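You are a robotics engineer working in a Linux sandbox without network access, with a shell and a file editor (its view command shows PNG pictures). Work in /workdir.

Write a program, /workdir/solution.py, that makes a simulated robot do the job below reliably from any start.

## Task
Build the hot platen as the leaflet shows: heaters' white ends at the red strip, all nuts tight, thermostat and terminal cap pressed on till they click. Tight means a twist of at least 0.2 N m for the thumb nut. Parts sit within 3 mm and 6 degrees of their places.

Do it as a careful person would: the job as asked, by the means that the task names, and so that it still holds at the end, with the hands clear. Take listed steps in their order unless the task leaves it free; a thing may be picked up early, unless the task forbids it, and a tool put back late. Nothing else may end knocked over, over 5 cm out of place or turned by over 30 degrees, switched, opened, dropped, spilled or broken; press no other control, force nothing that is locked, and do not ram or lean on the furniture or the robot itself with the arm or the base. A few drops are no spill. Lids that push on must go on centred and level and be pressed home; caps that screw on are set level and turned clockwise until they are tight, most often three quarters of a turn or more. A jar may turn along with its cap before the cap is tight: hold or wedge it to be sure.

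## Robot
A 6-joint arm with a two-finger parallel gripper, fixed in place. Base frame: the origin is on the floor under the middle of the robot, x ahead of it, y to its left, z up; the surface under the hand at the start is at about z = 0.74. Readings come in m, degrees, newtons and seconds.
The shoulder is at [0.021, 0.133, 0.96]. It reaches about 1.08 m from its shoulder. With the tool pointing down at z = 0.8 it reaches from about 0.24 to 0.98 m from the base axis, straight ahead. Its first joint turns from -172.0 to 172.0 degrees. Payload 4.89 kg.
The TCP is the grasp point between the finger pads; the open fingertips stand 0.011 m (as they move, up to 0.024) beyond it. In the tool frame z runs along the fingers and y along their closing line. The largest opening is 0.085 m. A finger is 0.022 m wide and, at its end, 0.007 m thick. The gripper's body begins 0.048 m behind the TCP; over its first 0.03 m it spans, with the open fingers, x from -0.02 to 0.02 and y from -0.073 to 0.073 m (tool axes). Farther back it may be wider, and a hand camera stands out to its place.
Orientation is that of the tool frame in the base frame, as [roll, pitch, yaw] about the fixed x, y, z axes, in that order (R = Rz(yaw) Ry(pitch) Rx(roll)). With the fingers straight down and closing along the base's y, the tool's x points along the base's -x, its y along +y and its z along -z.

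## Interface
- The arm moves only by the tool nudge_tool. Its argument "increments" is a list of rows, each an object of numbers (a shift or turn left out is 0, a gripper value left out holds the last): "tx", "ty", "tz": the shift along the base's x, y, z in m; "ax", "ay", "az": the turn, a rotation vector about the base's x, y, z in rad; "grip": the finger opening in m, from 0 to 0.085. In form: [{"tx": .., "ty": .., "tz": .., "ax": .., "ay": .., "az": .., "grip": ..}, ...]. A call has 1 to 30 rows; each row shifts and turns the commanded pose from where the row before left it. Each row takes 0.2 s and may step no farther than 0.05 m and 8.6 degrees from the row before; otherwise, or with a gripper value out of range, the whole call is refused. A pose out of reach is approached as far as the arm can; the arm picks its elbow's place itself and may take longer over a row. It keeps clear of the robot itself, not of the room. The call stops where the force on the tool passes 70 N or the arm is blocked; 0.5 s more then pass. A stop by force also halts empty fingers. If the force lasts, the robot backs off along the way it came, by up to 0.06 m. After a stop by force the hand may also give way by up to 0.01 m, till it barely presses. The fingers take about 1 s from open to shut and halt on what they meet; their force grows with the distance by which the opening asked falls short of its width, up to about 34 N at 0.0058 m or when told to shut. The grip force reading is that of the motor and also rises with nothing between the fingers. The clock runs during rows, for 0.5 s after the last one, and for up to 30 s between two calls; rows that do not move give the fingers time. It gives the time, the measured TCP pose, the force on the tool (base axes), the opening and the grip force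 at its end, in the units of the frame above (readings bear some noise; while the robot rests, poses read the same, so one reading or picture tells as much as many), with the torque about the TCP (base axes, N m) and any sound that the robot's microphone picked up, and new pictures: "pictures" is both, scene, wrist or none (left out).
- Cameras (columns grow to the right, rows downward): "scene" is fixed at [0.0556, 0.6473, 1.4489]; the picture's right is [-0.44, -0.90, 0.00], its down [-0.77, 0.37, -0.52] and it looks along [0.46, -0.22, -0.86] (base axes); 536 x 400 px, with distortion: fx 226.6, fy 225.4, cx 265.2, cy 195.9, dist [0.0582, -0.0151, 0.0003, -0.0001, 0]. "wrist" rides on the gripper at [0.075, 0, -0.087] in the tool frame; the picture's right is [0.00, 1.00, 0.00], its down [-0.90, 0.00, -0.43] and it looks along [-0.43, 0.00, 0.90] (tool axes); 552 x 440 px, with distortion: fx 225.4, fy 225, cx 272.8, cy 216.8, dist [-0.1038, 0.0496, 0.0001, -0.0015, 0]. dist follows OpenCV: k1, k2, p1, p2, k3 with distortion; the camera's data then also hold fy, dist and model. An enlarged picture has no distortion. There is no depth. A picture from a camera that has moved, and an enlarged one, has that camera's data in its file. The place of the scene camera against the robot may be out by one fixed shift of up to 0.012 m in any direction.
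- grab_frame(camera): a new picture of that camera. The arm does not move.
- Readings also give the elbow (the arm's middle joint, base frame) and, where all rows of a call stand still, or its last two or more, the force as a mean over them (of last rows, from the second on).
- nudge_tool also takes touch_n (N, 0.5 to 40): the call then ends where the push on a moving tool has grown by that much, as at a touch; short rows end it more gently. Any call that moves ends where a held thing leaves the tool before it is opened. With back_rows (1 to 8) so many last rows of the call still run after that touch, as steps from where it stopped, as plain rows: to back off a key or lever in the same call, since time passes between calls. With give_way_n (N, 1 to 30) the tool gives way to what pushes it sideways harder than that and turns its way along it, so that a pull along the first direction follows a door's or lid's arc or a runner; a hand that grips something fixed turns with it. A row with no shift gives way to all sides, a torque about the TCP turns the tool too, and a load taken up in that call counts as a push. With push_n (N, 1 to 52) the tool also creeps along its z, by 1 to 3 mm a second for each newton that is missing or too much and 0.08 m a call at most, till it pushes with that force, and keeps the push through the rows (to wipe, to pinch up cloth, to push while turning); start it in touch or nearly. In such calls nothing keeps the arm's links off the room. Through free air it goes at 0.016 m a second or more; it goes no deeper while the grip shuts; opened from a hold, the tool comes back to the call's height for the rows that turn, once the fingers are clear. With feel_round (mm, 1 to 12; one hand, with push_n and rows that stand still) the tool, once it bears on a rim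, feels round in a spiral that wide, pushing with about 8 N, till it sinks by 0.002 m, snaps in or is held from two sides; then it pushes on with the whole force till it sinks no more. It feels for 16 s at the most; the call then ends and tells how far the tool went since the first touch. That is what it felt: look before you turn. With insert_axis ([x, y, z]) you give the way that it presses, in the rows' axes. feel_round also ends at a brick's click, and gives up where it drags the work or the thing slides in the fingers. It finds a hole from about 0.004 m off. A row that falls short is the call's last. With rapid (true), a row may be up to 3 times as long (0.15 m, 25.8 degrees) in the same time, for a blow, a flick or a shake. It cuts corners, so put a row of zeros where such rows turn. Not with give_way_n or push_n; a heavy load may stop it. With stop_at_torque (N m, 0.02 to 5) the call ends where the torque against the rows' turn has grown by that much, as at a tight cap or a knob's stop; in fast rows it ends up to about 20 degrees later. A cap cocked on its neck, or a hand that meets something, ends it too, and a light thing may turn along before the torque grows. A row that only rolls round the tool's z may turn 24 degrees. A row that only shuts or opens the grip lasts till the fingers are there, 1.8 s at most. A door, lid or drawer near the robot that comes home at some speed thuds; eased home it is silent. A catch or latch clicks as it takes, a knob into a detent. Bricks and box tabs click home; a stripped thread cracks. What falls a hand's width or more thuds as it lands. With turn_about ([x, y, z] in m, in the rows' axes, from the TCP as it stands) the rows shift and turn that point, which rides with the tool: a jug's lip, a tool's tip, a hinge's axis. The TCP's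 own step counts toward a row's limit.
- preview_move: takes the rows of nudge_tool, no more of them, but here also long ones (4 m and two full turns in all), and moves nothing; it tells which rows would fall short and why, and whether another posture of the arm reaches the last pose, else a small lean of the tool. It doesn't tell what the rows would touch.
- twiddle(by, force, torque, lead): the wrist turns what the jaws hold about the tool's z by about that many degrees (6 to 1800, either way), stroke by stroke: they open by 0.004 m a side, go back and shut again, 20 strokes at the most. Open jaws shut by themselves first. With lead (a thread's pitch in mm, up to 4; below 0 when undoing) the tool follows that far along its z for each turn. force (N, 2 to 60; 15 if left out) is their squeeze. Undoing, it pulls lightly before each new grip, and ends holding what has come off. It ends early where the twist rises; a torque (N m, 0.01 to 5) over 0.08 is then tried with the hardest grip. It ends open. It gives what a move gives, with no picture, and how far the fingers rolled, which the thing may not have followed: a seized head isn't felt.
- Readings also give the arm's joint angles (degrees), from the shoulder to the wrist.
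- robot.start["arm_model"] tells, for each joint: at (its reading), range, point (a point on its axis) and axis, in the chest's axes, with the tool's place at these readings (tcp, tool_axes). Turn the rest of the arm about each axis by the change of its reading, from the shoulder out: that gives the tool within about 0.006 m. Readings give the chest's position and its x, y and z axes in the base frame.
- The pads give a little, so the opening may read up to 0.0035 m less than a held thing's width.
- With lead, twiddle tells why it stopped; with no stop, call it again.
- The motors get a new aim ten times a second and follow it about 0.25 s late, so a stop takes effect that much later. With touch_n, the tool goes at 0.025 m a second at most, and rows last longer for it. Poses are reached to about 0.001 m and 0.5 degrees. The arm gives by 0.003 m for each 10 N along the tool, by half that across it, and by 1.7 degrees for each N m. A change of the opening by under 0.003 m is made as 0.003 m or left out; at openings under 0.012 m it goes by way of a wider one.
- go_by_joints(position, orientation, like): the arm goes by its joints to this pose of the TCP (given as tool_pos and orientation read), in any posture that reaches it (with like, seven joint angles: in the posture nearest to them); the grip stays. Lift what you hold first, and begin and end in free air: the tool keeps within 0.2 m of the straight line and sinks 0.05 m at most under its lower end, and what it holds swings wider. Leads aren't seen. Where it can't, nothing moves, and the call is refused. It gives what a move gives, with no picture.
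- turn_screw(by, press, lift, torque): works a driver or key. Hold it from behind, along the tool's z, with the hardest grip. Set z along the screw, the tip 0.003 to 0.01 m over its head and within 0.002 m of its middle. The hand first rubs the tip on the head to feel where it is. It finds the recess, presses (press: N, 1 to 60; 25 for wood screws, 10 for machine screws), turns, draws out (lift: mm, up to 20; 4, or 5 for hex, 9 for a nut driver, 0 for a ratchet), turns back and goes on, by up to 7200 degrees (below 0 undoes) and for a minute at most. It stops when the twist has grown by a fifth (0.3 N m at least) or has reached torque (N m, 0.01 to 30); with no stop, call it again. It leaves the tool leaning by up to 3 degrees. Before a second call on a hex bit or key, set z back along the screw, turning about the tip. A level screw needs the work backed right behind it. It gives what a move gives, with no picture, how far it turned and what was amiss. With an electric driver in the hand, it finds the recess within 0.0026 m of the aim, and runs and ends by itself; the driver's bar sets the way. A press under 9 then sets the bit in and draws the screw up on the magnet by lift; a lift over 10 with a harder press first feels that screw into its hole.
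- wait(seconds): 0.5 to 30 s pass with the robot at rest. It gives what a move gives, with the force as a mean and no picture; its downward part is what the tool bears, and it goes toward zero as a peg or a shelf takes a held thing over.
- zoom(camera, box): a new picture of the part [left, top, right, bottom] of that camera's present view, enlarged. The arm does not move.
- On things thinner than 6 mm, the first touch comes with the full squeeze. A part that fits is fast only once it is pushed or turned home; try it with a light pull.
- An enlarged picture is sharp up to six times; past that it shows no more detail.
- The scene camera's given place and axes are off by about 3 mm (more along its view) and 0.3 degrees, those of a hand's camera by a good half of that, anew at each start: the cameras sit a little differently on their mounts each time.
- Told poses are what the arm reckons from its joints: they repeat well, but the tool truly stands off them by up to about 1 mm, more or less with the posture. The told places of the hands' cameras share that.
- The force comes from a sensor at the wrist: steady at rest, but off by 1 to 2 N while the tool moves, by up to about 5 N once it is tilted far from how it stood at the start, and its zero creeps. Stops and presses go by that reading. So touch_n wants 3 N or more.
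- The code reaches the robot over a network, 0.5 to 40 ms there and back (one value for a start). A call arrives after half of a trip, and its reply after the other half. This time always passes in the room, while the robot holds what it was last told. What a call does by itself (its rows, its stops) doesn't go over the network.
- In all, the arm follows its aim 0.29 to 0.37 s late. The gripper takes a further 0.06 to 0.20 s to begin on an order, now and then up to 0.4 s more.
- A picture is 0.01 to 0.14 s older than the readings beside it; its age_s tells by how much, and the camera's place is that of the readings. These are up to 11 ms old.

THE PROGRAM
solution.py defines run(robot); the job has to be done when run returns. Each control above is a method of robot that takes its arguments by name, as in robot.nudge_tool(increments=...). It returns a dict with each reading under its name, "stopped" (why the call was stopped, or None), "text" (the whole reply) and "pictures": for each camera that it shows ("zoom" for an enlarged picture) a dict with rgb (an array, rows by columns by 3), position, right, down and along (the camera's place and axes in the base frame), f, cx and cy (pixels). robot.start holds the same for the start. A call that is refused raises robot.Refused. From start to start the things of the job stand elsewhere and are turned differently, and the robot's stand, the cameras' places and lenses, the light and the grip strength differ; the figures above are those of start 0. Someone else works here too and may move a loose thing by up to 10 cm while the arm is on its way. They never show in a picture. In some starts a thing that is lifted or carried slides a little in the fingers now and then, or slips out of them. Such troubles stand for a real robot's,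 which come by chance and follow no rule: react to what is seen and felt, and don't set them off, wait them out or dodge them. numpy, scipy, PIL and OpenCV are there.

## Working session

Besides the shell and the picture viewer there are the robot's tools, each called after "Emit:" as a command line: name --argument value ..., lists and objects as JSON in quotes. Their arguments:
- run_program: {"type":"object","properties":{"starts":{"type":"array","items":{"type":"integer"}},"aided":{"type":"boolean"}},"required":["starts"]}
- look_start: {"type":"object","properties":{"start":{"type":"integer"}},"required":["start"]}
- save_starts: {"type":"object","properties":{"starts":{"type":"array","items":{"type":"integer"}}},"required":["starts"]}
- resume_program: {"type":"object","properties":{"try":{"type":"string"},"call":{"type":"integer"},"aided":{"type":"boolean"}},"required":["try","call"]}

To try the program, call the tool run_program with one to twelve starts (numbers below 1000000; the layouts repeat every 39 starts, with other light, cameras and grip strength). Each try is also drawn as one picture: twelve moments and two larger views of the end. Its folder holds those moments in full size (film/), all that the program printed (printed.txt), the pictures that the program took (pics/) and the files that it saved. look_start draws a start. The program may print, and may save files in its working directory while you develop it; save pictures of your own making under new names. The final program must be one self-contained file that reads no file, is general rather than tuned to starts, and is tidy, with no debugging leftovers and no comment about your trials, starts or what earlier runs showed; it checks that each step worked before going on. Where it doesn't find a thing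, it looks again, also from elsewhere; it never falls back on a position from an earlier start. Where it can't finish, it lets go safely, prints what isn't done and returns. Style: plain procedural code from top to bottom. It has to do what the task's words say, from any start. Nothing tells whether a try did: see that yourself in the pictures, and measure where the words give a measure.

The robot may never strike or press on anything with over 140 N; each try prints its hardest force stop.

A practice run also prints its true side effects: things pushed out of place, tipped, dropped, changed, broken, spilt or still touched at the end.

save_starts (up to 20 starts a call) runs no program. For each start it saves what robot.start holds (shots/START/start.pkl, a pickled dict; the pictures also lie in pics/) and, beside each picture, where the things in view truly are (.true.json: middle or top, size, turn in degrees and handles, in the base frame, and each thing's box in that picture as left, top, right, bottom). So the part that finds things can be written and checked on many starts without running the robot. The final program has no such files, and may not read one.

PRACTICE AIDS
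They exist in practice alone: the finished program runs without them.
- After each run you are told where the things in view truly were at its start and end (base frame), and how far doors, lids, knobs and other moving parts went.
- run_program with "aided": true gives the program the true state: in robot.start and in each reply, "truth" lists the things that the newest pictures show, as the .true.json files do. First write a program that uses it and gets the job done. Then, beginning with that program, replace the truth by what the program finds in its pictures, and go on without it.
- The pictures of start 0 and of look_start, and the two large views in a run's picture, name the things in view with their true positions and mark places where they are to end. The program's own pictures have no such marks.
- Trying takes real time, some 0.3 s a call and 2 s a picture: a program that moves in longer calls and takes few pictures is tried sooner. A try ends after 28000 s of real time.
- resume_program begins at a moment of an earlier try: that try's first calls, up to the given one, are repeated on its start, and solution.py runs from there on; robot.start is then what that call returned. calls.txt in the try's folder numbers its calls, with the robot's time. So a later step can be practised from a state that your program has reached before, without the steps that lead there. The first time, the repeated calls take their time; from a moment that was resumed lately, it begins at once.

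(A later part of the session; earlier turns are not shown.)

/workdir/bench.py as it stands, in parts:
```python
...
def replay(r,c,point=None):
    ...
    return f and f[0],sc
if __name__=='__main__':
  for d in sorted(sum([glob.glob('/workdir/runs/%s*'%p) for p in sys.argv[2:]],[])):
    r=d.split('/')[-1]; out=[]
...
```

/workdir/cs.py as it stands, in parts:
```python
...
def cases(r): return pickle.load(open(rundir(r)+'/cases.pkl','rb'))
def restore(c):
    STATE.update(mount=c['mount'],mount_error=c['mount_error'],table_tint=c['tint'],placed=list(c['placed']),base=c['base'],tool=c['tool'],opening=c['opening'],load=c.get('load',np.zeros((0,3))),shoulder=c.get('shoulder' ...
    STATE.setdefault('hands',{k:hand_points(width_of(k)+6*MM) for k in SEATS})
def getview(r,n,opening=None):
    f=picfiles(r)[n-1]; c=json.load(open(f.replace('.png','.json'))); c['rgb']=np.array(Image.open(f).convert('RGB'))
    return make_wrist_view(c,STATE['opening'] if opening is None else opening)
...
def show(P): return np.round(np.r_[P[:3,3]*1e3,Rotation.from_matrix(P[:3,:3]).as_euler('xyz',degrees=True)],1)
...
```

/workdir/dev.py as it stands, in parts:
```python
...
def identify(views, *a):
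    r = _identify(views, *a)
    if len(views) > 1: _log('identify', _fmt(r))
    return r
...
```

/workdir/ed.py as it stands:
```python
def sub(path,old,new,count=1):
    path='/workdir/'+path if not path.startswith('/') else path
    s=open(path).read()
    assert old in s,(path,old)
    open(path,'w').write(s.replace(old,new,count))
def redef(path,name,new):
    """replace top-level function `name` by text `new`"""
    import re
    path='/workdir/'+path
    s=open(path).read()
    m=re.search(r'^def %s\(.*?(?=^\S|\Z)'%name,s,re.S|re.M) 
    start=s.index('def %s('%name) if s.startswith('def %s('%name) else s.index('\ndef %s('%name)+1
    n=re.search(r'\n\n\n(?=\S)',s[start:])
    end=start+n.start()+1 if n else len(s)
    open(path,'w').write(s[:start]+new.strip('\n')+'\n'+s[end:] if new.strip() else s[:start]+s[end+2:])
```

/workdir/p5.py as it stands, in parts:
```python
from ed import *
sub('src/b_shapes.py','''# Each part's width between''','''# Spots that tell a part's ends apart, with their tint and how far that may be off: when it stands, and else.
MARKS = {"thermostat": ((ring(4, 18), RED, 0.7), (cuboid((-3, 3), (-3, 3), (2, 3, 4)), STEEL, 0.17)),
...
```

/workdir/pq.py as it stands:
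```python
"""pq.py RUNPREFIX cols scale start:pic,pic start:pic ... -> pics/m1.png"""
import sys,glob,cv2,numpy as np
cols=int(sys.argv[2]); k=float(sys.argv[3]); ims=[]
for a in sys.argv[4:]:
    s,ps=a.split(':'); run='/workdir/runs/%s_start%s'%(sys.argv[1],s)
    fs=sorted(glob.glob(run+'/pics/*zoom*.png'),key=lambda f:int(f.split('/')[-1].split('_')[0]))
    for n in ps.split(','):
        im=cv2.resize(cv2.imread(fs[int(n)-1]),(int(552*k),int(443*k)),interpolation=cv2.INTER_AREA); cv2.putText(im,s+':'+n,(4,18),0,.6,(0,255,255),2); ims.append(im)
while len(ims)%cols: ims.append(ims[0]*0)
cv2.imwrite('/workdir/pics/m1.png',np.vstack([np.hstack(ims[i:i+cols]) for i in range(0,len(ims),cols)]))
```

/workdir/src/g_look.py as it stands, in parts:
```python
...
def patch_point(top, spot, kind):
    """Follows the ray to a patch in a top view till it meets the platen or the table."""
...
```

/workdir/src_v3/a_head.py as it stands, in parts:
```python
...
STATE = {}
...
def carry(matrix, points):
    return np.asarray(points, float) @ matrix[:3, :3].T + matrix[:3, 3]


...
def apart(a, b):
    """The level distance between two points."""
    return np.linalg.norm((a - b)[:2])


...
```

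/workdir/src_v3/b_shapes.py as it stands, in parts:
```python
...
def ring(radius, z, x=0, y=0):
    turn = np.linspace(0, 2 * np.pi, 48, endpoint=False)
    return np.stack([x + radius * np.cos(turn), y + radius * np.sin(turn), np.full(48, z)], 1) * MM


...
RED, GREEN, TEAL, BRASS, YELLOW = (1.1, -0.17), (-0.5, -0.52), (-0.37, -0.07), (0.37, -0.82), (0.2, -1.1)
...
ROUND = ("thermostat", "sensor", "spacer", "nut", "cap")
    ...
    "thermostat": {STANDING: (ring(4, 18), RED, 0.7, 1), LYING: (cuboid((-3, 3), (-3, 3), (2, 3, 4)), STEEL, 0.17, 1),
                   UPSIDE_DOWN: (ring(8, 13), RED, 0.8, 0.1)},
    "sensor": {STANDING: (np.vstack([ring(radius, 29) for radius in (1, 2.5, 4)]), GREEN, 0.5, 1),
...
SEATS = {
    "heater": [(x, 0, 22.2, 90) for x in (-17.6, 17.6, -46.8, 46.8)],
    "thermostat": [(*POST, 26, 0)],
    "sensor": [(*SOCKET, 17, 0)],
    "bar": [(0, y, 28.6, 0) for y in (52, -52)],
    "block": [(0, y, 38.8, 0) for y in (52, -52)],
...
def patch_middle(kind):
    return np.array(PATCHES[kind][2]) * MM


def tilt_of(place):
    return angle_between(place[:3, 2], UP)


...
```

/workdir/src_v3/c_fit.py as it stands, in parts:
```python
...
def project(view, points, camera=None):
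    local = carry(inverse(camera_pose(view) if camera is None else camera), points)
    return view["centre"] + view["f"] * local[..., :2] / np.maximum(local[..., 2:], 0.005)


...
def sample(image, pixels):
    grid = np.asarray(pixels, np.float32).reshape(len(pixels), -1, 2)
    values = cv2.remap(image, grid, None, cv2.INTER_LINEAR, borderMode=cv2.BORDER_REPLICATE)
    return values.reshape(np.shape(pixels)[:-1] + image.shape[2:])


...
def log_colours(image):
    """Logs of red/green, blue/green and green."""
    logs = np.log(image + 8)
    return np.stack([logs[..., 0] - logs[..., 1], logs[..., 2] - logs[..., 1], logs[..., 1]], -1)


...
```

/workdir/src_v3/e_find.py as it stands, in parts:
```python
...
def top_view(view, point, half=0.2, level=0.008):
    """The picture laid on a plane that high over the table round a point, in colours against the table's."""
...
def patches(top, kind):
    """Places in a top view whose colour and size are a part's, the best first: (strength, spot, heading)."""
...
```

```bash
cd /workdir && python pq.py 021 4 0.6 7:49,50 8:73,74 11:49,50 6:57,58; grep -n "p50 " runs/021_start7/log.txt | cut -c1-160 | head
```

```text
124:   227 c143 p50     drift [ 0.53 -0.02 -0.21] [ 0.05 -0.09  0.01]
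125:   227 c143 p50  identify ([ 551.2 404. 756.6 -179.4 0.3 0. ],0.709)
126:   227 c143 p50  identify ([ 551.1 404.2 762.1 -180. -0.1 -0. ],0.632)
127:   227 c143 p50 inspect  -> ([ 551.2 404. 758.3 -179.4 0.3 0. ],({},{})) 
128:   227 c143 p50 > add_part thermostat [ 551.2 404. 758.3 -179.4 0.3 0. ] ({},{})
```

View /workdir/pics/m1.png

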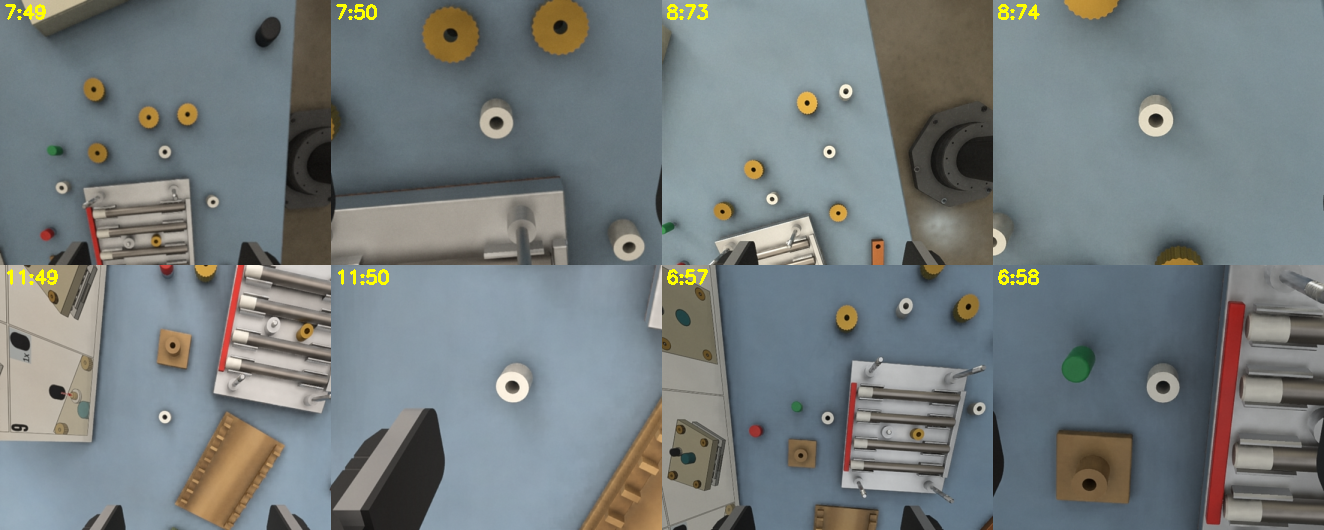

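```bash
cd /workdir && cat > t22.py <<'EOF'
exec(open('cs.py').read())
import sys
for d in sorted(glob.glob('runs/02[01]*')):
    r=d.split('/')[-1]
    try: C=cases(r)
    except Exception as e: continue
    for c in C:
        if c['name']=='inspect' and c['result'] is not None and c['args'][0]=='thermostat' and tilt_of(c['result'])>50:
            restore(c); V=[getview(r,c['pic']-1,.085),getview(r,c['pic'],.085)]; P=c['result']
            out=[]
            for v in V:
                px=project(v,carry(P,np.vstack([ring(8,z) for z in (10,13,16)])))
                t=log_colours(sample(v['image'],px))[:,:2]-STATE['table_tint']
                out.append(np.round(np.percentile(t[:,0],[50,80,90,97]),2))
            print(r[4:],c['pic'],'tilt %d'%tilt_of(P),'true' if c['truth'] else '-',*out)
EOF
python t22.py | awk '{k=$1" "$4; if(n[k]++<2)print}' | grep -v "tilt [89]" 
```

```text
start11 50 tilt 178 - [0.12 0.13 0.13 0.14] [0.14 0.15 0.15 0.15]
start11 62 tilt 178 - [0.11 0.12 0.12 0.12] [0.13 0.15 0.15 0.16]
start3 59 tilt 178 - [0.1  0.11 0.11 0.11] [0.13 0.15 0.15 0.15]
start3 104 tilt 177 - [-0.    0.    0.    0.01] [0.13 0.14 0.14 0.15]
start6 58 tilt 179 - [0.15 0.16 0.16 0.16] [0.15 0.17 0.17 0.18]
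start7 50 tilt 179 - [0.14 0.15 0.15 0.15] [0.14 0.16 0.16 0.17]
start7 74 tilt 179 - [0.13 0.14 0.14 0.15] [0.12 0.16 0.16 0.16]
start8 74 tilt 179 - [0.12 0.12 0.12 0.13] [0.13 0.14 0.15 0.15]
start8 81 tilt 179 - [0.   0.01 0.01 0.02] [0.12 0.14 0.14 0.15]
start8 93 tilt 178 - [0.12 0.12 0.13 0.13] [0.12 0.14 0.15 0.15]
start8 105 tilt 178 - [0.12 0.12 0.13 0.13] [0.12 0.14 0.14 0.15]
```

```bash
cd /workdir && cat t21.py | head -40; python sm.py 020 160 | grep -i "==\|thermostat" | head -40
```

```text
import sys; sys.argv=['x']; src=open('bench.py').read(); exec(src[:src.index("if __name__")])
for r,p,pt in (('020_start45',68,(.692,.534)),('020_start87',253,(.995,.169)),('020_start96',56,(.638,.520))):
    c=[c for c in cases(r) if c['name']=='inspect' and c['pic']==p][0]; P,sc=replay(r,c,np.array([*pt,.75])); print(r,P is not None and (show(P),heading(P[:3,2])),sc)
== 020_start18 941 c619 p205 END 13 | Not done: spacer (1), cover (1), nut (4), cap (1)
   389s p76 thermostat NO: THUD@c250 [DROP table]
== 020_start19 1108 c737 p210 END 20 | The platen is built.
   238s p54 thermostat NO: THUD@c166 [DROP table]
== 020_start45 1391 c888 p286 END 15 | Not done: nut (4), cap (1)
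   292s p63 thermostat NO: THUD@c196 [DROP table]
   383s p90 thermostat NO: n68 n69 n70 SURVEY@p70 <tilt90 z9> set_down
== 020_start50 1665 c1029 p311 END 16 | Not done: nut (3), cap (1)
   228s p50 thermostat NO: refit 0.00359@p51 TAKEFAIL@p51
   249s p55 thermostat NO: THUD@c166 [DROP table]
   279s p59 thermostat NO: <tilt91 z9> set_down
   319s p65 thermostat ok: slid[0,0,0,0,0,0] s0.36@p67
== 020_start58 896 c535 p147 END 7 | Not done: bar (1), block (2), spacer (4), cover (1), nut (4), cap (1)
   360s p73 thermostat NO: [DROP table]
== 020_start87 1424 c930 p287 END 18 | Not done: nut (1), cap (1)
   232s p51 thermostat NO: THUD@c156 [DROP table]
== 020_start91 1392 c871 p259 END 20 | The platen is built.
   244s p53 thermostat NO: LEFT THE@c157
   271s p57 thermostat NO: THUD@c174 [DROP table]
== 020_start96 409 c283 p115 END 4 | Not done: thermostat (1), sensor (1), bar (2), block (2), spacer (4), cover (1), nut (4), cap (1)
   223s p52 thermostat NO: THUD@c155 [DROP table]
  end: thermostat n56 n58 n60 n61 SURVEY@p61 n81 n83 n84 SURVEY@p84 n115
```

```bash
cd /workdir && python pq.py 020 3 0.8 96:55,56 45:68; cat > t22.py <<'EOF'
import sys; sys.argv=['x']; src=open('bench.py').read(); exec(src[:src.index("if __name__")])
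r,p,pt='020_start96',56,(.638,.520)
c=[c for c in cases(r) if c['name']=='inspect' and c['pic']==p][0]; P,sc=replay(r,c,np.array([*pt,.75])); print(show(P),sc)
for v in [getview(r,c['pic']-1,.085),getview(r,c['pic'],.085)]:
    px=project(v,carry(P,np.vstack([ring(8,z) for z in (10,13,16)])))
    t=log_colours(sample(v['image'],px))[:,:2]-STATE['table_tint']
    print(np.round(np.percentile(t[:,0],[50,70,80,90,97]),2), t[np.argsort(t[:,0])[-20:]].mean(0))
EOF
python t22.py
```

```text
[ 637.   520.5  758.2 -179.7    0.3    0. ] [(1, 0.73), (1, 0.87), (1, 0.29), (1, 0.28), (1, 0.5), (2, 0.88), (2, 0.88)]
[0.14 0.14 0.15 0.18 0.25] [ 0.21 -0.01]
[0.13 0.15 0.15 0.15 0.18] [ 0.17 -0.05]
```

View /workdir/pics/m1.png

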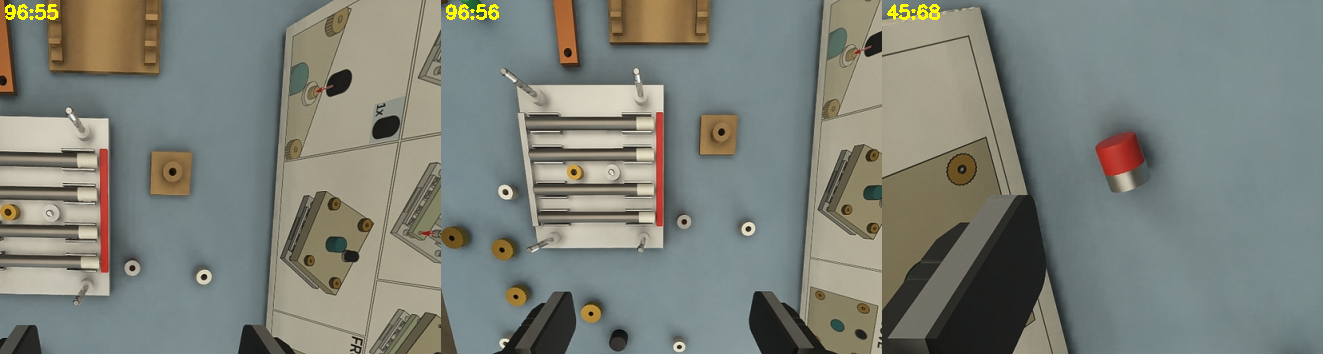

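```bash
cd /workdir && python - <<'EOF'
from ed import *
sub('src/b_shapes.py','UPSIDE_DOWN: (ring(8, 13), RED, 0.8, 0.1)}','UPSIDE_DOWN: (ring(8, 13), RED, 0.6, 0.1)}')
EOF
cat > cross.py <<'EOF'
"""cross-confusion: run finder B on the picture pair of a part of a later kind A"""
import sys; args=sys.argv[1:]; sys.argv=['x']; src=open('bench.py').read(); exec(src[:src.index("if __name__")])
from multiprocessing import Pool
order=list(SEATS)
def job(r):
    out=[]; n=0
    for c in cases(r):
        if c['name']!='inspect' or c['result'] is None or c['args'][0]=='base': continue
        A=c['args'][0]; pt=carry(c['result'],patch_middle(A))
        for B in order[:order.index(A)]:
            if (B in ROUND)!=(A in ROUND): continue
            c2=dict(c,args=(B,pt)); P,sc=replay(r,c2,pt); n+=1
            if P is not None: out.append('%s as %s p%d tilt%d d%d %s'%(A,B,c['pic'],tilt_of(P),1e3*apart(carry(P,patch_middle(B)),pt),max(s for k,s in sc if k==2)))
    return r,n,out
R=[d.split('/')[-1] for p in args for d in sorted(glob.glob('runs/%s*'%p))]
with Pool(8) as p:
    for r,n,out in p.imap(job,R): print(r,n,out)
EOF
nproc; time OMP_NUM_THREADS=1 python cross.py 019_start0 019_start5 019_start6 019_start11 019_start12 019_start13 020_start91 020_start19 020_start50 020_start45 020_start87
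```

```text
2
019_start0 36 ['spacer as thermostat p109 tilt93 d2 0.65', 'spacer as thermostat p117 tilt93 d2 0.6', 'spacer as thermostat p125 tilt94 d2 0.63', 'spacer as thermostat p129 tilt93 d3 0.63']
019_start5 34 ['spacer as thermostat p108 tilt90 d2 0.66', 'nut as thermostat p160 tilt93 d72 0.59']
019_start6 39 ['sensor as thermostat p69 tilt96 d43 0.56', 'block as heater p90 tilt0 d139 0.61']
019_start11 39 ['spacer as thermostat p109 tilt97 d2 0.54']
019_start12 34 ['bar as heater p77 tilt2 d148 0.55', 'spacer as thermostat p106 tilt95 d2 0.65']
019_start13 34 ['sensor as thermostat p61 tilt91 d60 0.64', 'bar as heater p68 tilt1 d141 0.68', 'spacer as thermostat p96 tilt92 d72 0.63']
020_start91 60 ['sensor as thermostat p68 tilt94 d59 0.6', 'bar as heater p108 tilt0 d134 0.57', 'spacer as thermostat p141 tilt86 d1 0.53', 'spacer as thermostat p172 tilt87 d2 0.69', 'spacer as thermostat p178 tilt90 d2 0.6', 'spacer as thermostat p194 tilt89 d2 0.67']
020_start19 54 ['sensor as thermostat p65 tilt93 d95 0.74', 'sensor as thermostat p69 tilt90 d94 0.57', 'spacer as thermostat p104 tilt93 d53 0.53', 'spacer as thermostat p120 tilt98 d0 0.55', 'spacer as thermostat p128 tilt93 d2 0.54', 'spacer as thermostat p133 tilt91 d2 0.55', 'spacer as thermostat p139 tilt83 d2 0.73']
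020_start50 85 ['sensor as thermostat p72 tilt95 d48 0.52', 'sensor as thermostat p102 tilt95 d62 0.57', 'bar as heater p124 tilt3 d141 0.66', 'spacer as thermostat p149 tilt94 d1 0.57', 'spacer as thermostat p169 tilt86 d2 0.77', 'spacer as thermostat p187 tilt95 d2 0.59']
020_start45 70 ['block as heater p128 tilt1 d140 0.63', 'spacer as thermostat p191 tilt94 d1 0.59', 'spacer as thermostat p197 tilt88 d2 0.65']
020_start87 59 ['spacer as thermostat p106 tilt88 d2 0.64', 'spacer as thermostat p112 tilt86 d2 0.72', 'spacer as thermostat p118 tilt92 d1 0.59', 'spacer as thermostat p124 tilt84 d2 0.74', 'spacer as thermostat p130 tilt87 d2 0.67', 'spacer as thermostat p136 tilt84 d2 0.69', 'spacer as thermostat p158 tilt97 d0 0.53', 'spacer as thermostat p162 tilt84 d2 0.67', 'spacer as thermostat p174 tilt97 d1 0.57']
real	3m44.566s
user	7m2.634s
sys	0m1.100s
```

```bash
cd /workdir && python pq.py 021 4 0.6 1:26,27,28,29 2:42,43,47,48 12:84,85,87,88
```

```text
(no output)
```

View /workdir/pics/m1.png

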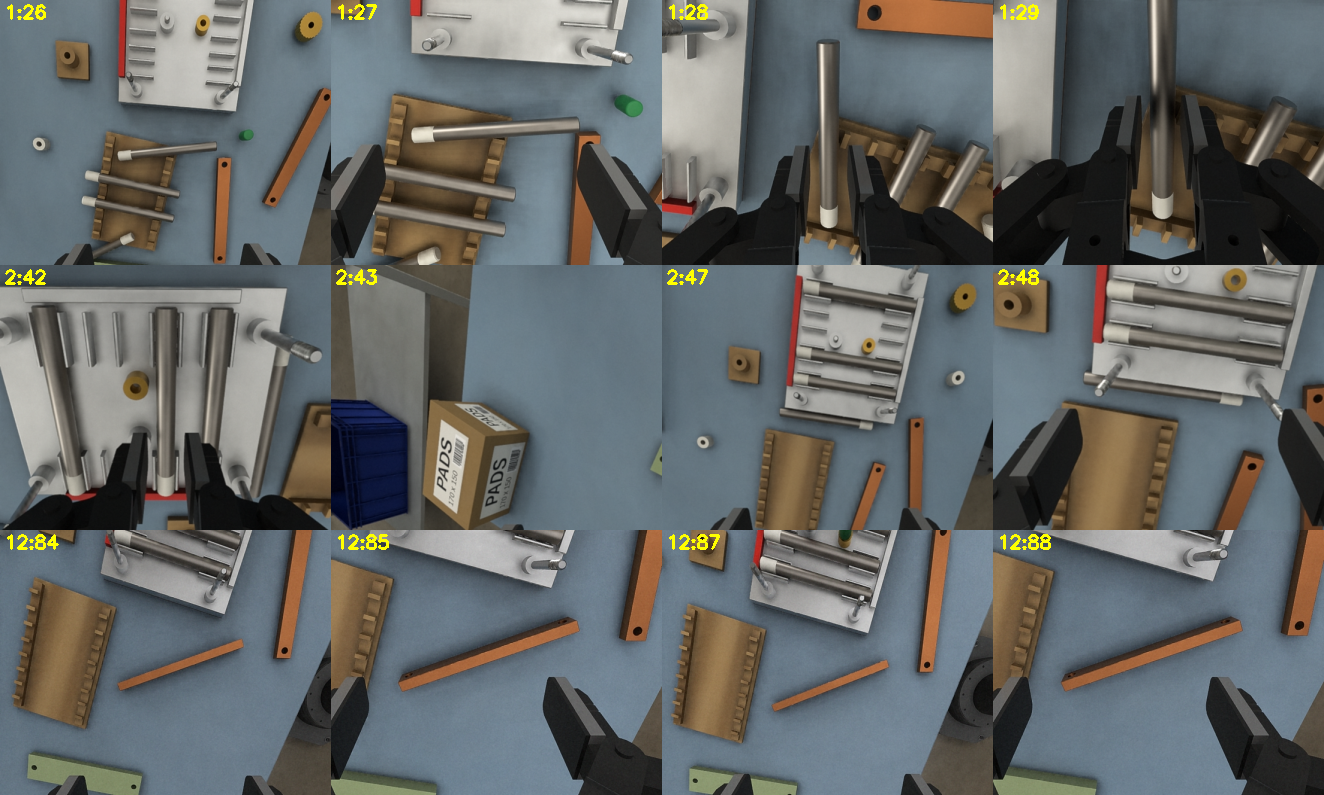

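```bash
cd /workdir && grep -n " p4[89] " runs/021_start2/log.txt | cut -c1-220 | head -14; echo; grep -n "shove" -B8 runs/019_start2/log.txt | cut -c1-200 | head -30; echo; grep -n " p8[56] " runs/021_start12/log.txt | cut -c1-220 | head -12; echo; grep -n "TOUCH" runs/021_start1/log.txt | cut -c1-150 | head
```

```text
107:   207 c127 p48     drift [-0.46 -0.39 -0.1 ] [-0.08  0.12  0.05]
108:   207 c127 p48  identify ([ 478.5 563.8 746.7 0.  0.1 -135.1],0.612)
109:   207 c127 p48  identify ([ 478.5 563.8 746.7 0.  0.1 -135.1],0.612)
110:   207 c127 p48 inspect  -> ([ 478.5 563.8 746.7 0.  0.1 -135.1],({},{})) 
111:   207 c127 p48     vs truth [ 0.5 -1.2  0.7] tilt 8 0.1
112:   207 c127 p48 > add_part heater [ 478.5 563.8 746.7 0.  0.1 -135.1] ({},{})
113:   207 c127 p48  plan_grasp  -> (inf,None,None,None) 
114:   210 c129 p49      drift [-0.41 -0.12 -0.08] [-0.09  0.15 -0.05]
115:   210 c129 p49  resting_places  -> (([628.5 653.8 748.2 0. 0. 143.4],[628.5 653.8 748.2 0. 0. -36.6]),{}) 
116:   210 c129 p49  plan_grasp  -> (inf,None,None,None) 
117:   210 c129 p49  shove  -> None 
118:   210 c129 p49 add_part  -> None 

115-   210 c133 p47  identify ([ 478.5 563.9 746.3 0. -0.2 -135.1],0.621)
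116-   210 c133 p47 inspect  -> ([ 478.5 563.9 746.4 -0. -0.3 -135.1],({},{})) 
117-   210 c133 p47     vs truth [ 0.5 -1.1  0.4] tilt 8 0.3
118-   210 c133 p47 > add_part heater [ 478.5 563.9 746.4 -0. -0.3 -135.1] ({},{})
119-   210 c133 p47  plan_grasp  -> (inf,None,None,None) 
120-   213 c135 p48  resting_places  -> ([628.5 653.9 746.2 0. 0. 143.4],[628.5 653.9 746.2 0. 0. -36.6]) 
121-   213 c135 p48  plan_grasp  -> (inf,None,None,None) 
122-   228 c140 p48     . nudge_tool {'touch_n': 8} [-84.8  30.7 -13.2] F [-0.3, 0.8, 0.4]  0.0   stopped in row 8: the force on the tool changed by as much as was asked; th
123:   231 c142 p48  shove  -> None 

244:   438 c285 p85  identify ([388.3 569.6 748.2 89.9 -0.1 80.2],1)
245:   438 c285 p85  identify ([388.3 569.6 748.2 89.9 -0.1 80.2],1)
246:   438 c285 p85 inspect  -> ([388.3 569.6 748.2 89.9 -0.1 80.2],({},{})) 
247:   438 c285 p85     vs truth [ 0.2 -0.2 -0.7] tilt 90 89.9
248:   438 c285 p85 > add_part bar [388.3 569.6 748.2 89.9 -0.1 80.2] ({},{})
249:   457 c294 p85  lay_flat  -> True 
250:   457 c294 p85 add_part  -> False 
251:   461 c296 p86 recover_base  -> True 
252:   461 c296 p86 recover_base [ 0.2 -0.2 -0. -0. -0. 0. ] best 0.78 of 35
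253:   461 c296 p86 > inspect bar [393 569 748]

52:   114 c70 p28      TOUCH at [ 0.1 -0.6 -5. -0.2 -0.3 0.2] lean 5
71:   137 c84 p33      TOUCH at [ 0.6 0.5 -5.4 0. -0. 0. ] lean 10
89:   165 c99 p38      TOUCH at [ 0.1 -0.7 -4.4 0.1 0.1 0. ] lean 0
119:   213 c126 p46      TOUCH at [ 0.2 -0.3 -5.4 -0.3 0. 0.1] lean 0
135:   235 c140 p51      TOUCH at [ 0.8 -0.3 -5.6 0.2 0.2 -0.1] lean 10
151:   263 c155 p56      TOUCH at [ 0.6 0.4 -4.2 0.2 0.2 -0.1] lean 0
182:   310 c182 p64      TOUCH at [-0.4 0.4 -5.1 0. -0.1 -0.2] lean 0
200:   336 c197 p69      TOUCH at [ 0.8 0.5 -5.2 -0.1 0.1 0.2] lean 5
216:   359 c211 p74      TOUCH at [-0.7 -0.1 -6.3 -0. -0. -0.3] lean 0
248:   406 c238 p82      TOUCH at [ 0.2 0. -5.7 -0.2 0.3 0.1] lean 1
```

```bash
cd /workdir && python pq.py 021 4 0.6 5:32,33,107,108 9:65,66 6:109,110 11:101,102 10:60,61; python sm.py 021_start16 200 | tail -7;  python sm.py 021_start3 200 | tail -3; python sm.py 021_start6 250 | tail -n +12 | head -5
```

```text
   496s p90 bar NO: THUD@c318 [DROP table]
   608s p108 block NO: [DROP table]
   642s p112 block ok: c19.8 c19.3 cr4 feel
   735s p127 spacer NO: THUD@c459 [DROP table]
   769s p132 spacer NO: <tilt88 z8> set_down
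  1060s p189 nut NO: THUD@c680 [DROP table]
  end: nut n202 n203 n204 SURVEY@p204 n222 n223 SURVEY@p223 n255 n256
   758s p138 thermostat ok: n136
   877s p159 bar NO: [DROP platen]
  end: bar n164 n165 n166 n167 n168 n169 n171 SURVEY@p171 n190 n194 n195 n197 n198 n199 n200 n202 n203 SURVEY@p203 n236 n239 n242 n244 n245 n246 n247
   660s p115 block NO: feel feel track[-4,0,-2] s0.64@p119 FINISHFAIL@p120
  end: block n124 n125 n126 n127 n128 n129 n130 n131 n133 n134 SURVEY@p134 n153 n156 n157 n158 n159 SURVEY@p159 n192 n193 n196 n197 n198 n199
```

View /workdir/pics/m1.png

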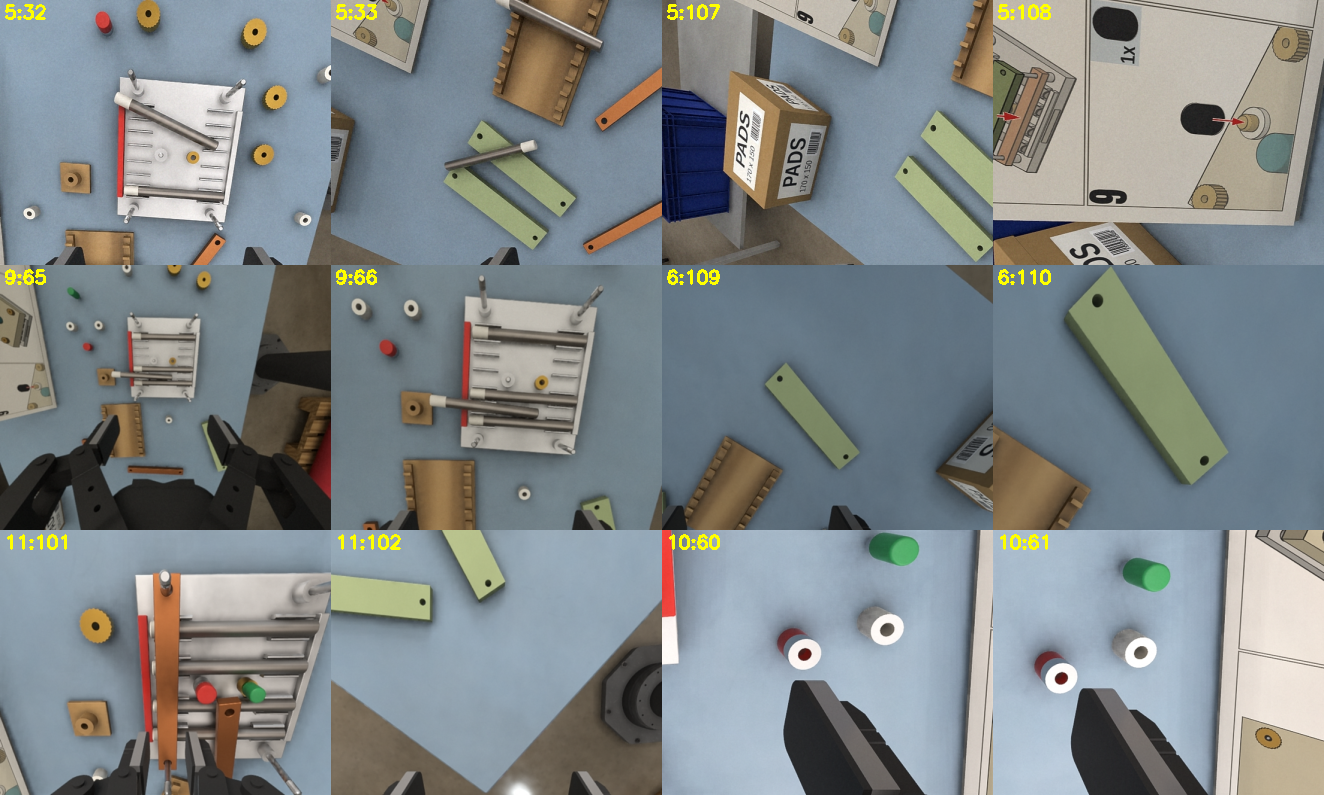

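```bash
cd /workdir && python pq.py 021 4 0.6 16:191,192,193,202 3:162,163,164 6:106,107,108 11:92,93; grep -n "FORCED" -A12 runs/021_start16/log.txt | tail -13 | cut -c1-170
```

```text
690:  1079 c681 p190  FORCED DROP nut table [ 170.3 -43.6 138.7 -179.9 -30.2 -120.7]
691-  1082 c683 p190 add_part  -> None 
692-  1085 c685 p191     drift [-0.04 -0.45 -0.08] [-0.1  -0.02  0.03]
693-  1085 c685 p191 recover_base  -> True 
694-  1085 c685 p191 recover_base [ 0.1 0.1 -0. -0. 0. 0. ] best 0.94 of 4
695-  1085 c685 p191 > inspect nut [655 302 740]
696-  1088 c687 p192     drift [-0.06 -0.72  0.11] [-0.08  0.    0.03]
697-  1088 c687 p192  sightings ({}) nut -> (([650 237 752],0),([605 356 752],0)) 
698-  1090 c689 p193  sightings ({}) nut -> (([651 238 752],0),([606 356 752],0)) 
699-  1094 c693 p194     drift [-0.12 -0.41  0.03] [-0.11  0.01  0.05]
700-  1094 c693 p194  identify ([650.6 237.4 740.1 0.1 0. 0. ],0.967)
701-  1094 c693 p194  identify ([650.6 237.4 740.1 0.1 0. 0. ],0.967)
702-  1094 c693 p194 inspect  -> ([650.6 237.4 740. 0. 0. 0. ],({},{})) 
```

View /workdir/pics/m1.png

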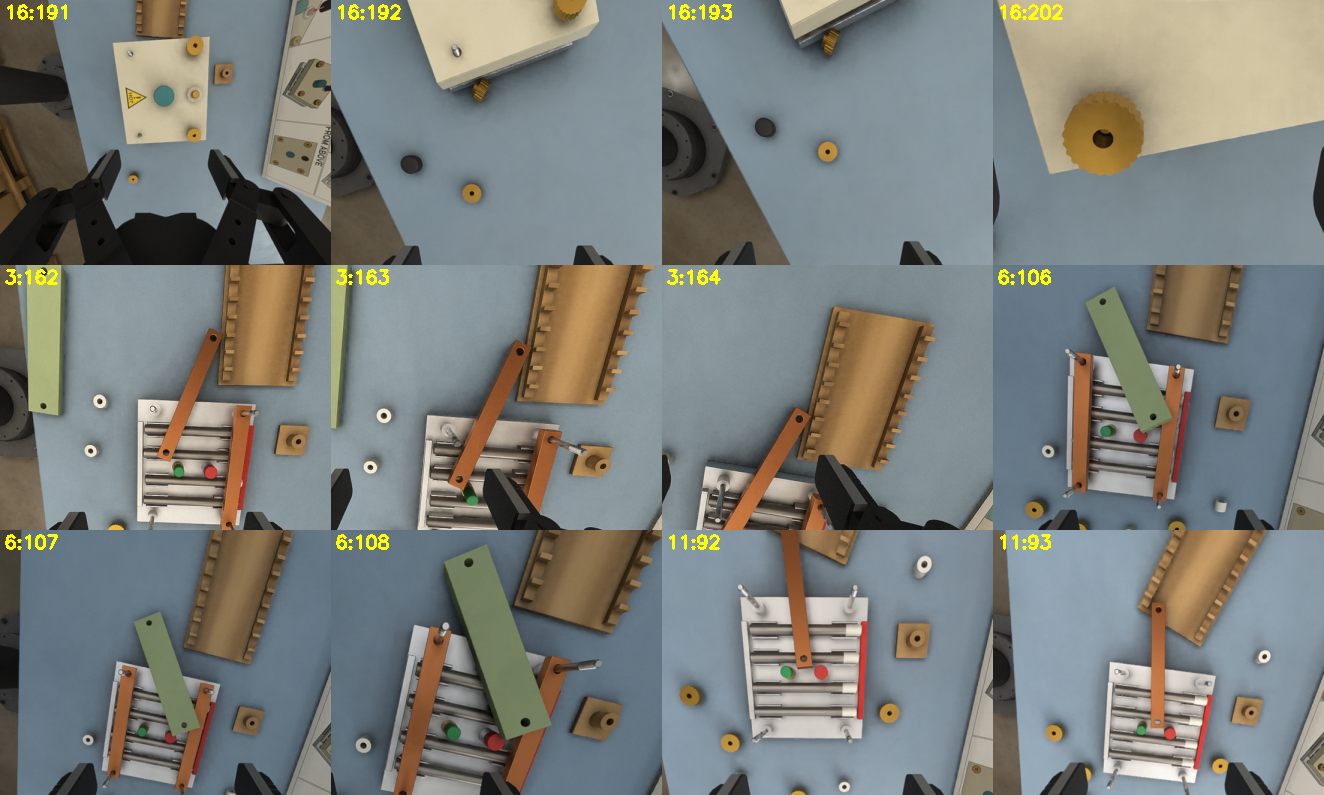

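```bash
cd /workdir && cat > t23.py <<'EOF'
exec(open('cs.py').read())
def ctx(r,p):
    C=cases(r); c=min((c for c in C if c['pic']>=p and c['name']=='inspect'),key=lambda c:c['pic']); restore(c); STATE['opening']=.085; return c
CASES=[('021_start3','bar',(163,),(.495,.507)),('021_start3','bar',(164,),(.495,.507)),('021_start6','block',(107,108),(.385,.541)),('021_start11','bar',(93,94),(.465,.542)),('021_start5','heater',(32,),(.568,.556)),('021_start9','heater',(66,),(.539,.543)),('021_start16','nut',(192,),(.605,.356)),('021_start10','thermostat',(59,61),None)]
if __name__=='__main__':
  for r,kind,pics,pt in CASES:
    c=ctx(r,pics[0]); pt=np.array([*pt,.75]) if pt else c['result'][:3,3]
    V=[getview(r,p,.085) for p in pics]
    for v in V:
        top=top_view(v,pt)
        print(r,kind,[(round(float(s),2),np.round((spot-pt)[:2]*1e3).tolist(),int(a),round(float(identify([v],kind,patch_point(top,spot,kind),a)[1]),2)) for s,spot,a in patches(top,kind)])
EOF
python t23.py; grep -n " p9[34] \| p10[78] " runs/021_start11/log.txt runs/021_start6/log.txt | grep "identify\|sightings" | cut -c1-170; grep -n " p19[23] \| p20[2-4] " runs/021_start16/log.txt | cut -c1-150 | tail -12
```

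```text
021_start3 bar [(0.92, [6.0, 6.0], 120, 0.55), (0.49, [48.0, -68.0], 120, 0.45), (0.48, [80.0, 36.0], 136, 0.36), (0.39, [-36.0, 80.0], 120, 0.41)]
021_start3 bar [(0.93, [10.0, -4.0], 120, 0.73), (0.42, [-30.0, 72.0], 116, 0.32), (0.41, [52.0, -78.0], 120, 0.59)]
021_start6 block [(0.95, [22.0, 2.0], 168, 0.56), (0.36, [-62.0, 20.0], 168, 0.2), (0.33, [106.0, -16.0], 168, 0.2)]
021_start6 block [(0.68, [18.0, 12.0], 172, 0.36), (0.31, [-68.0, 20.0], 176, 0.31)]
021_start11 bar [(0.92, [0.0, 0.0], 140, 0.89), (0.42, [-66.0, 54.0], 140, 0.39), (0.4, [66.0, -54.0], 140, 0.36)]
021_start11 bar [(0.95, [6.0, 6.0], 144, 0.81), (0.41, [78.0, -40.0], 148, 0.52), (0.41, [-64.0, 56.0], 144, 0.45)]
021_start5 heater [(0.34, [-66.0, -70.0], 136, 0.02), (0.31, [-114.0, -20.0], 132, -0.05)]
021_start9 heater [(0.33, [-30.0, -136.0], 136, -0.15), (0.32, [-76.0, -10.0], 48, 0.06), (0.3, [58.0, -102.0], 48, 0.19), (0.3, [-78.0, -86.0], 132, 0.08), (0.3, [160.0, 20.0], 48, -0.41)]
021_start16 nut [(0.99, [45.0, -120.0], 0, 0.84), (0.8, [52.0, 119.0], 0, 0.39), (0.69, [-0.0, 1.0], 0, 0.62)]
021_start10 thermostat [(0.62, [-87.0, -52.0], 0, 0.39), (0.56, [-154.0, 16.0], 0, 0.38), (0.49, [-132.0, -6.0], 0, 0.39), (0.49, [-106.0, -32.0], 0, 0.33), (0.4, [-119.0, -19.0], 0, 0.42), (0.35, [-144.0, 5.0], 0, 0.48), (0.33, [2.0, -190.0], 0, 0.8), (0.33, [32.0, -149.0], 0, 0.62), (0.33, [11.0, 1.0], 0, 0.7), (0.3, [177.0, 31.0], 0, 0.23), (0.28, [-12.0, -33.0], 0, 0.64), (0.19, [13.0, 191.0], 0, 0.17)]
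021_start10 thermostat [(0.32, [11.0, 1.0], 0, 0.68), (0.25, [-8.0, -35.0], 0, 0.37), (0.19, [86.0, 5.0], 0, 0.35), (0.18, [120.0, 35.0], 0, 0.16), (0.14, [15.0, 70.0], 0, 0.25)]
runs/021_start11/log.txt:282:   496 c300 p93  sightings ({}) bar -> (([466 542 762],140)) 
runs/021_start11/log.txt:283:   498 c302 p94  identify ([465.3 541.5 761.1 0. 1.2 141.4],0.46)
runs/021_start11/log.txt:284:   498 c302 p94  identify ([466.7 540.4 753.3 0. 1.4 141.5],0.539)
runs/021_start11/log.txt:332:   561 c341 p107  sightings ({}) bar -> (([549 530 776],132),([402 591 752],148)) 
runs/021_start11/log.txt:333:   563 c343 p108  sightings ({}) bar -> () 
runs/021_start6/log.txt:343:   620 c374 p107  sightings ({}) block -> (([407 542 764],168)) 
runs/021_start6/log.txt:345:   623 c376 p108  identify ([401.4 544.3 767. 0. 0.6 167.4],0.266)
runs/021_start6/log.txt:346:   623 c376 p108  identify ([408.1 543.6 757.2 0.1 0.2 167.6],0.263)
697:  1088 c687 p192  sightings ({}) nut -> (([650 237 752],0),([605 356 752],0)) 
698:  1090 c689 p193  sightings ({}) nut -> (([651 238 752],0),([606 356 752],0)) 
724:  1134 c724 p202  identify ([596.8 355. 762.5 0. 0. -0. ],0.129)
725:  1134 c724 p202  identify ([606.6 353.8 745.4 -0. 0. 0. ],0.139)
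726:  1134 c724 p202 inspect  -> None 
727:  1134 c724 p202 > inspect nut [606 356 752]
728:  1137 c726 p203  sightings ({}) nut -> () 
729:  1137 c726 p203 inspect  -> None 
730:  1137 c726 p203 > inspect nut [566 453 740]
731:  1139 c728 p204  sightings ({}) nut -> () 
732:  1139 c728 p204 inspect  -> None 
733:  1139 c728 p204 > survey (0.6,0.92) -3
```

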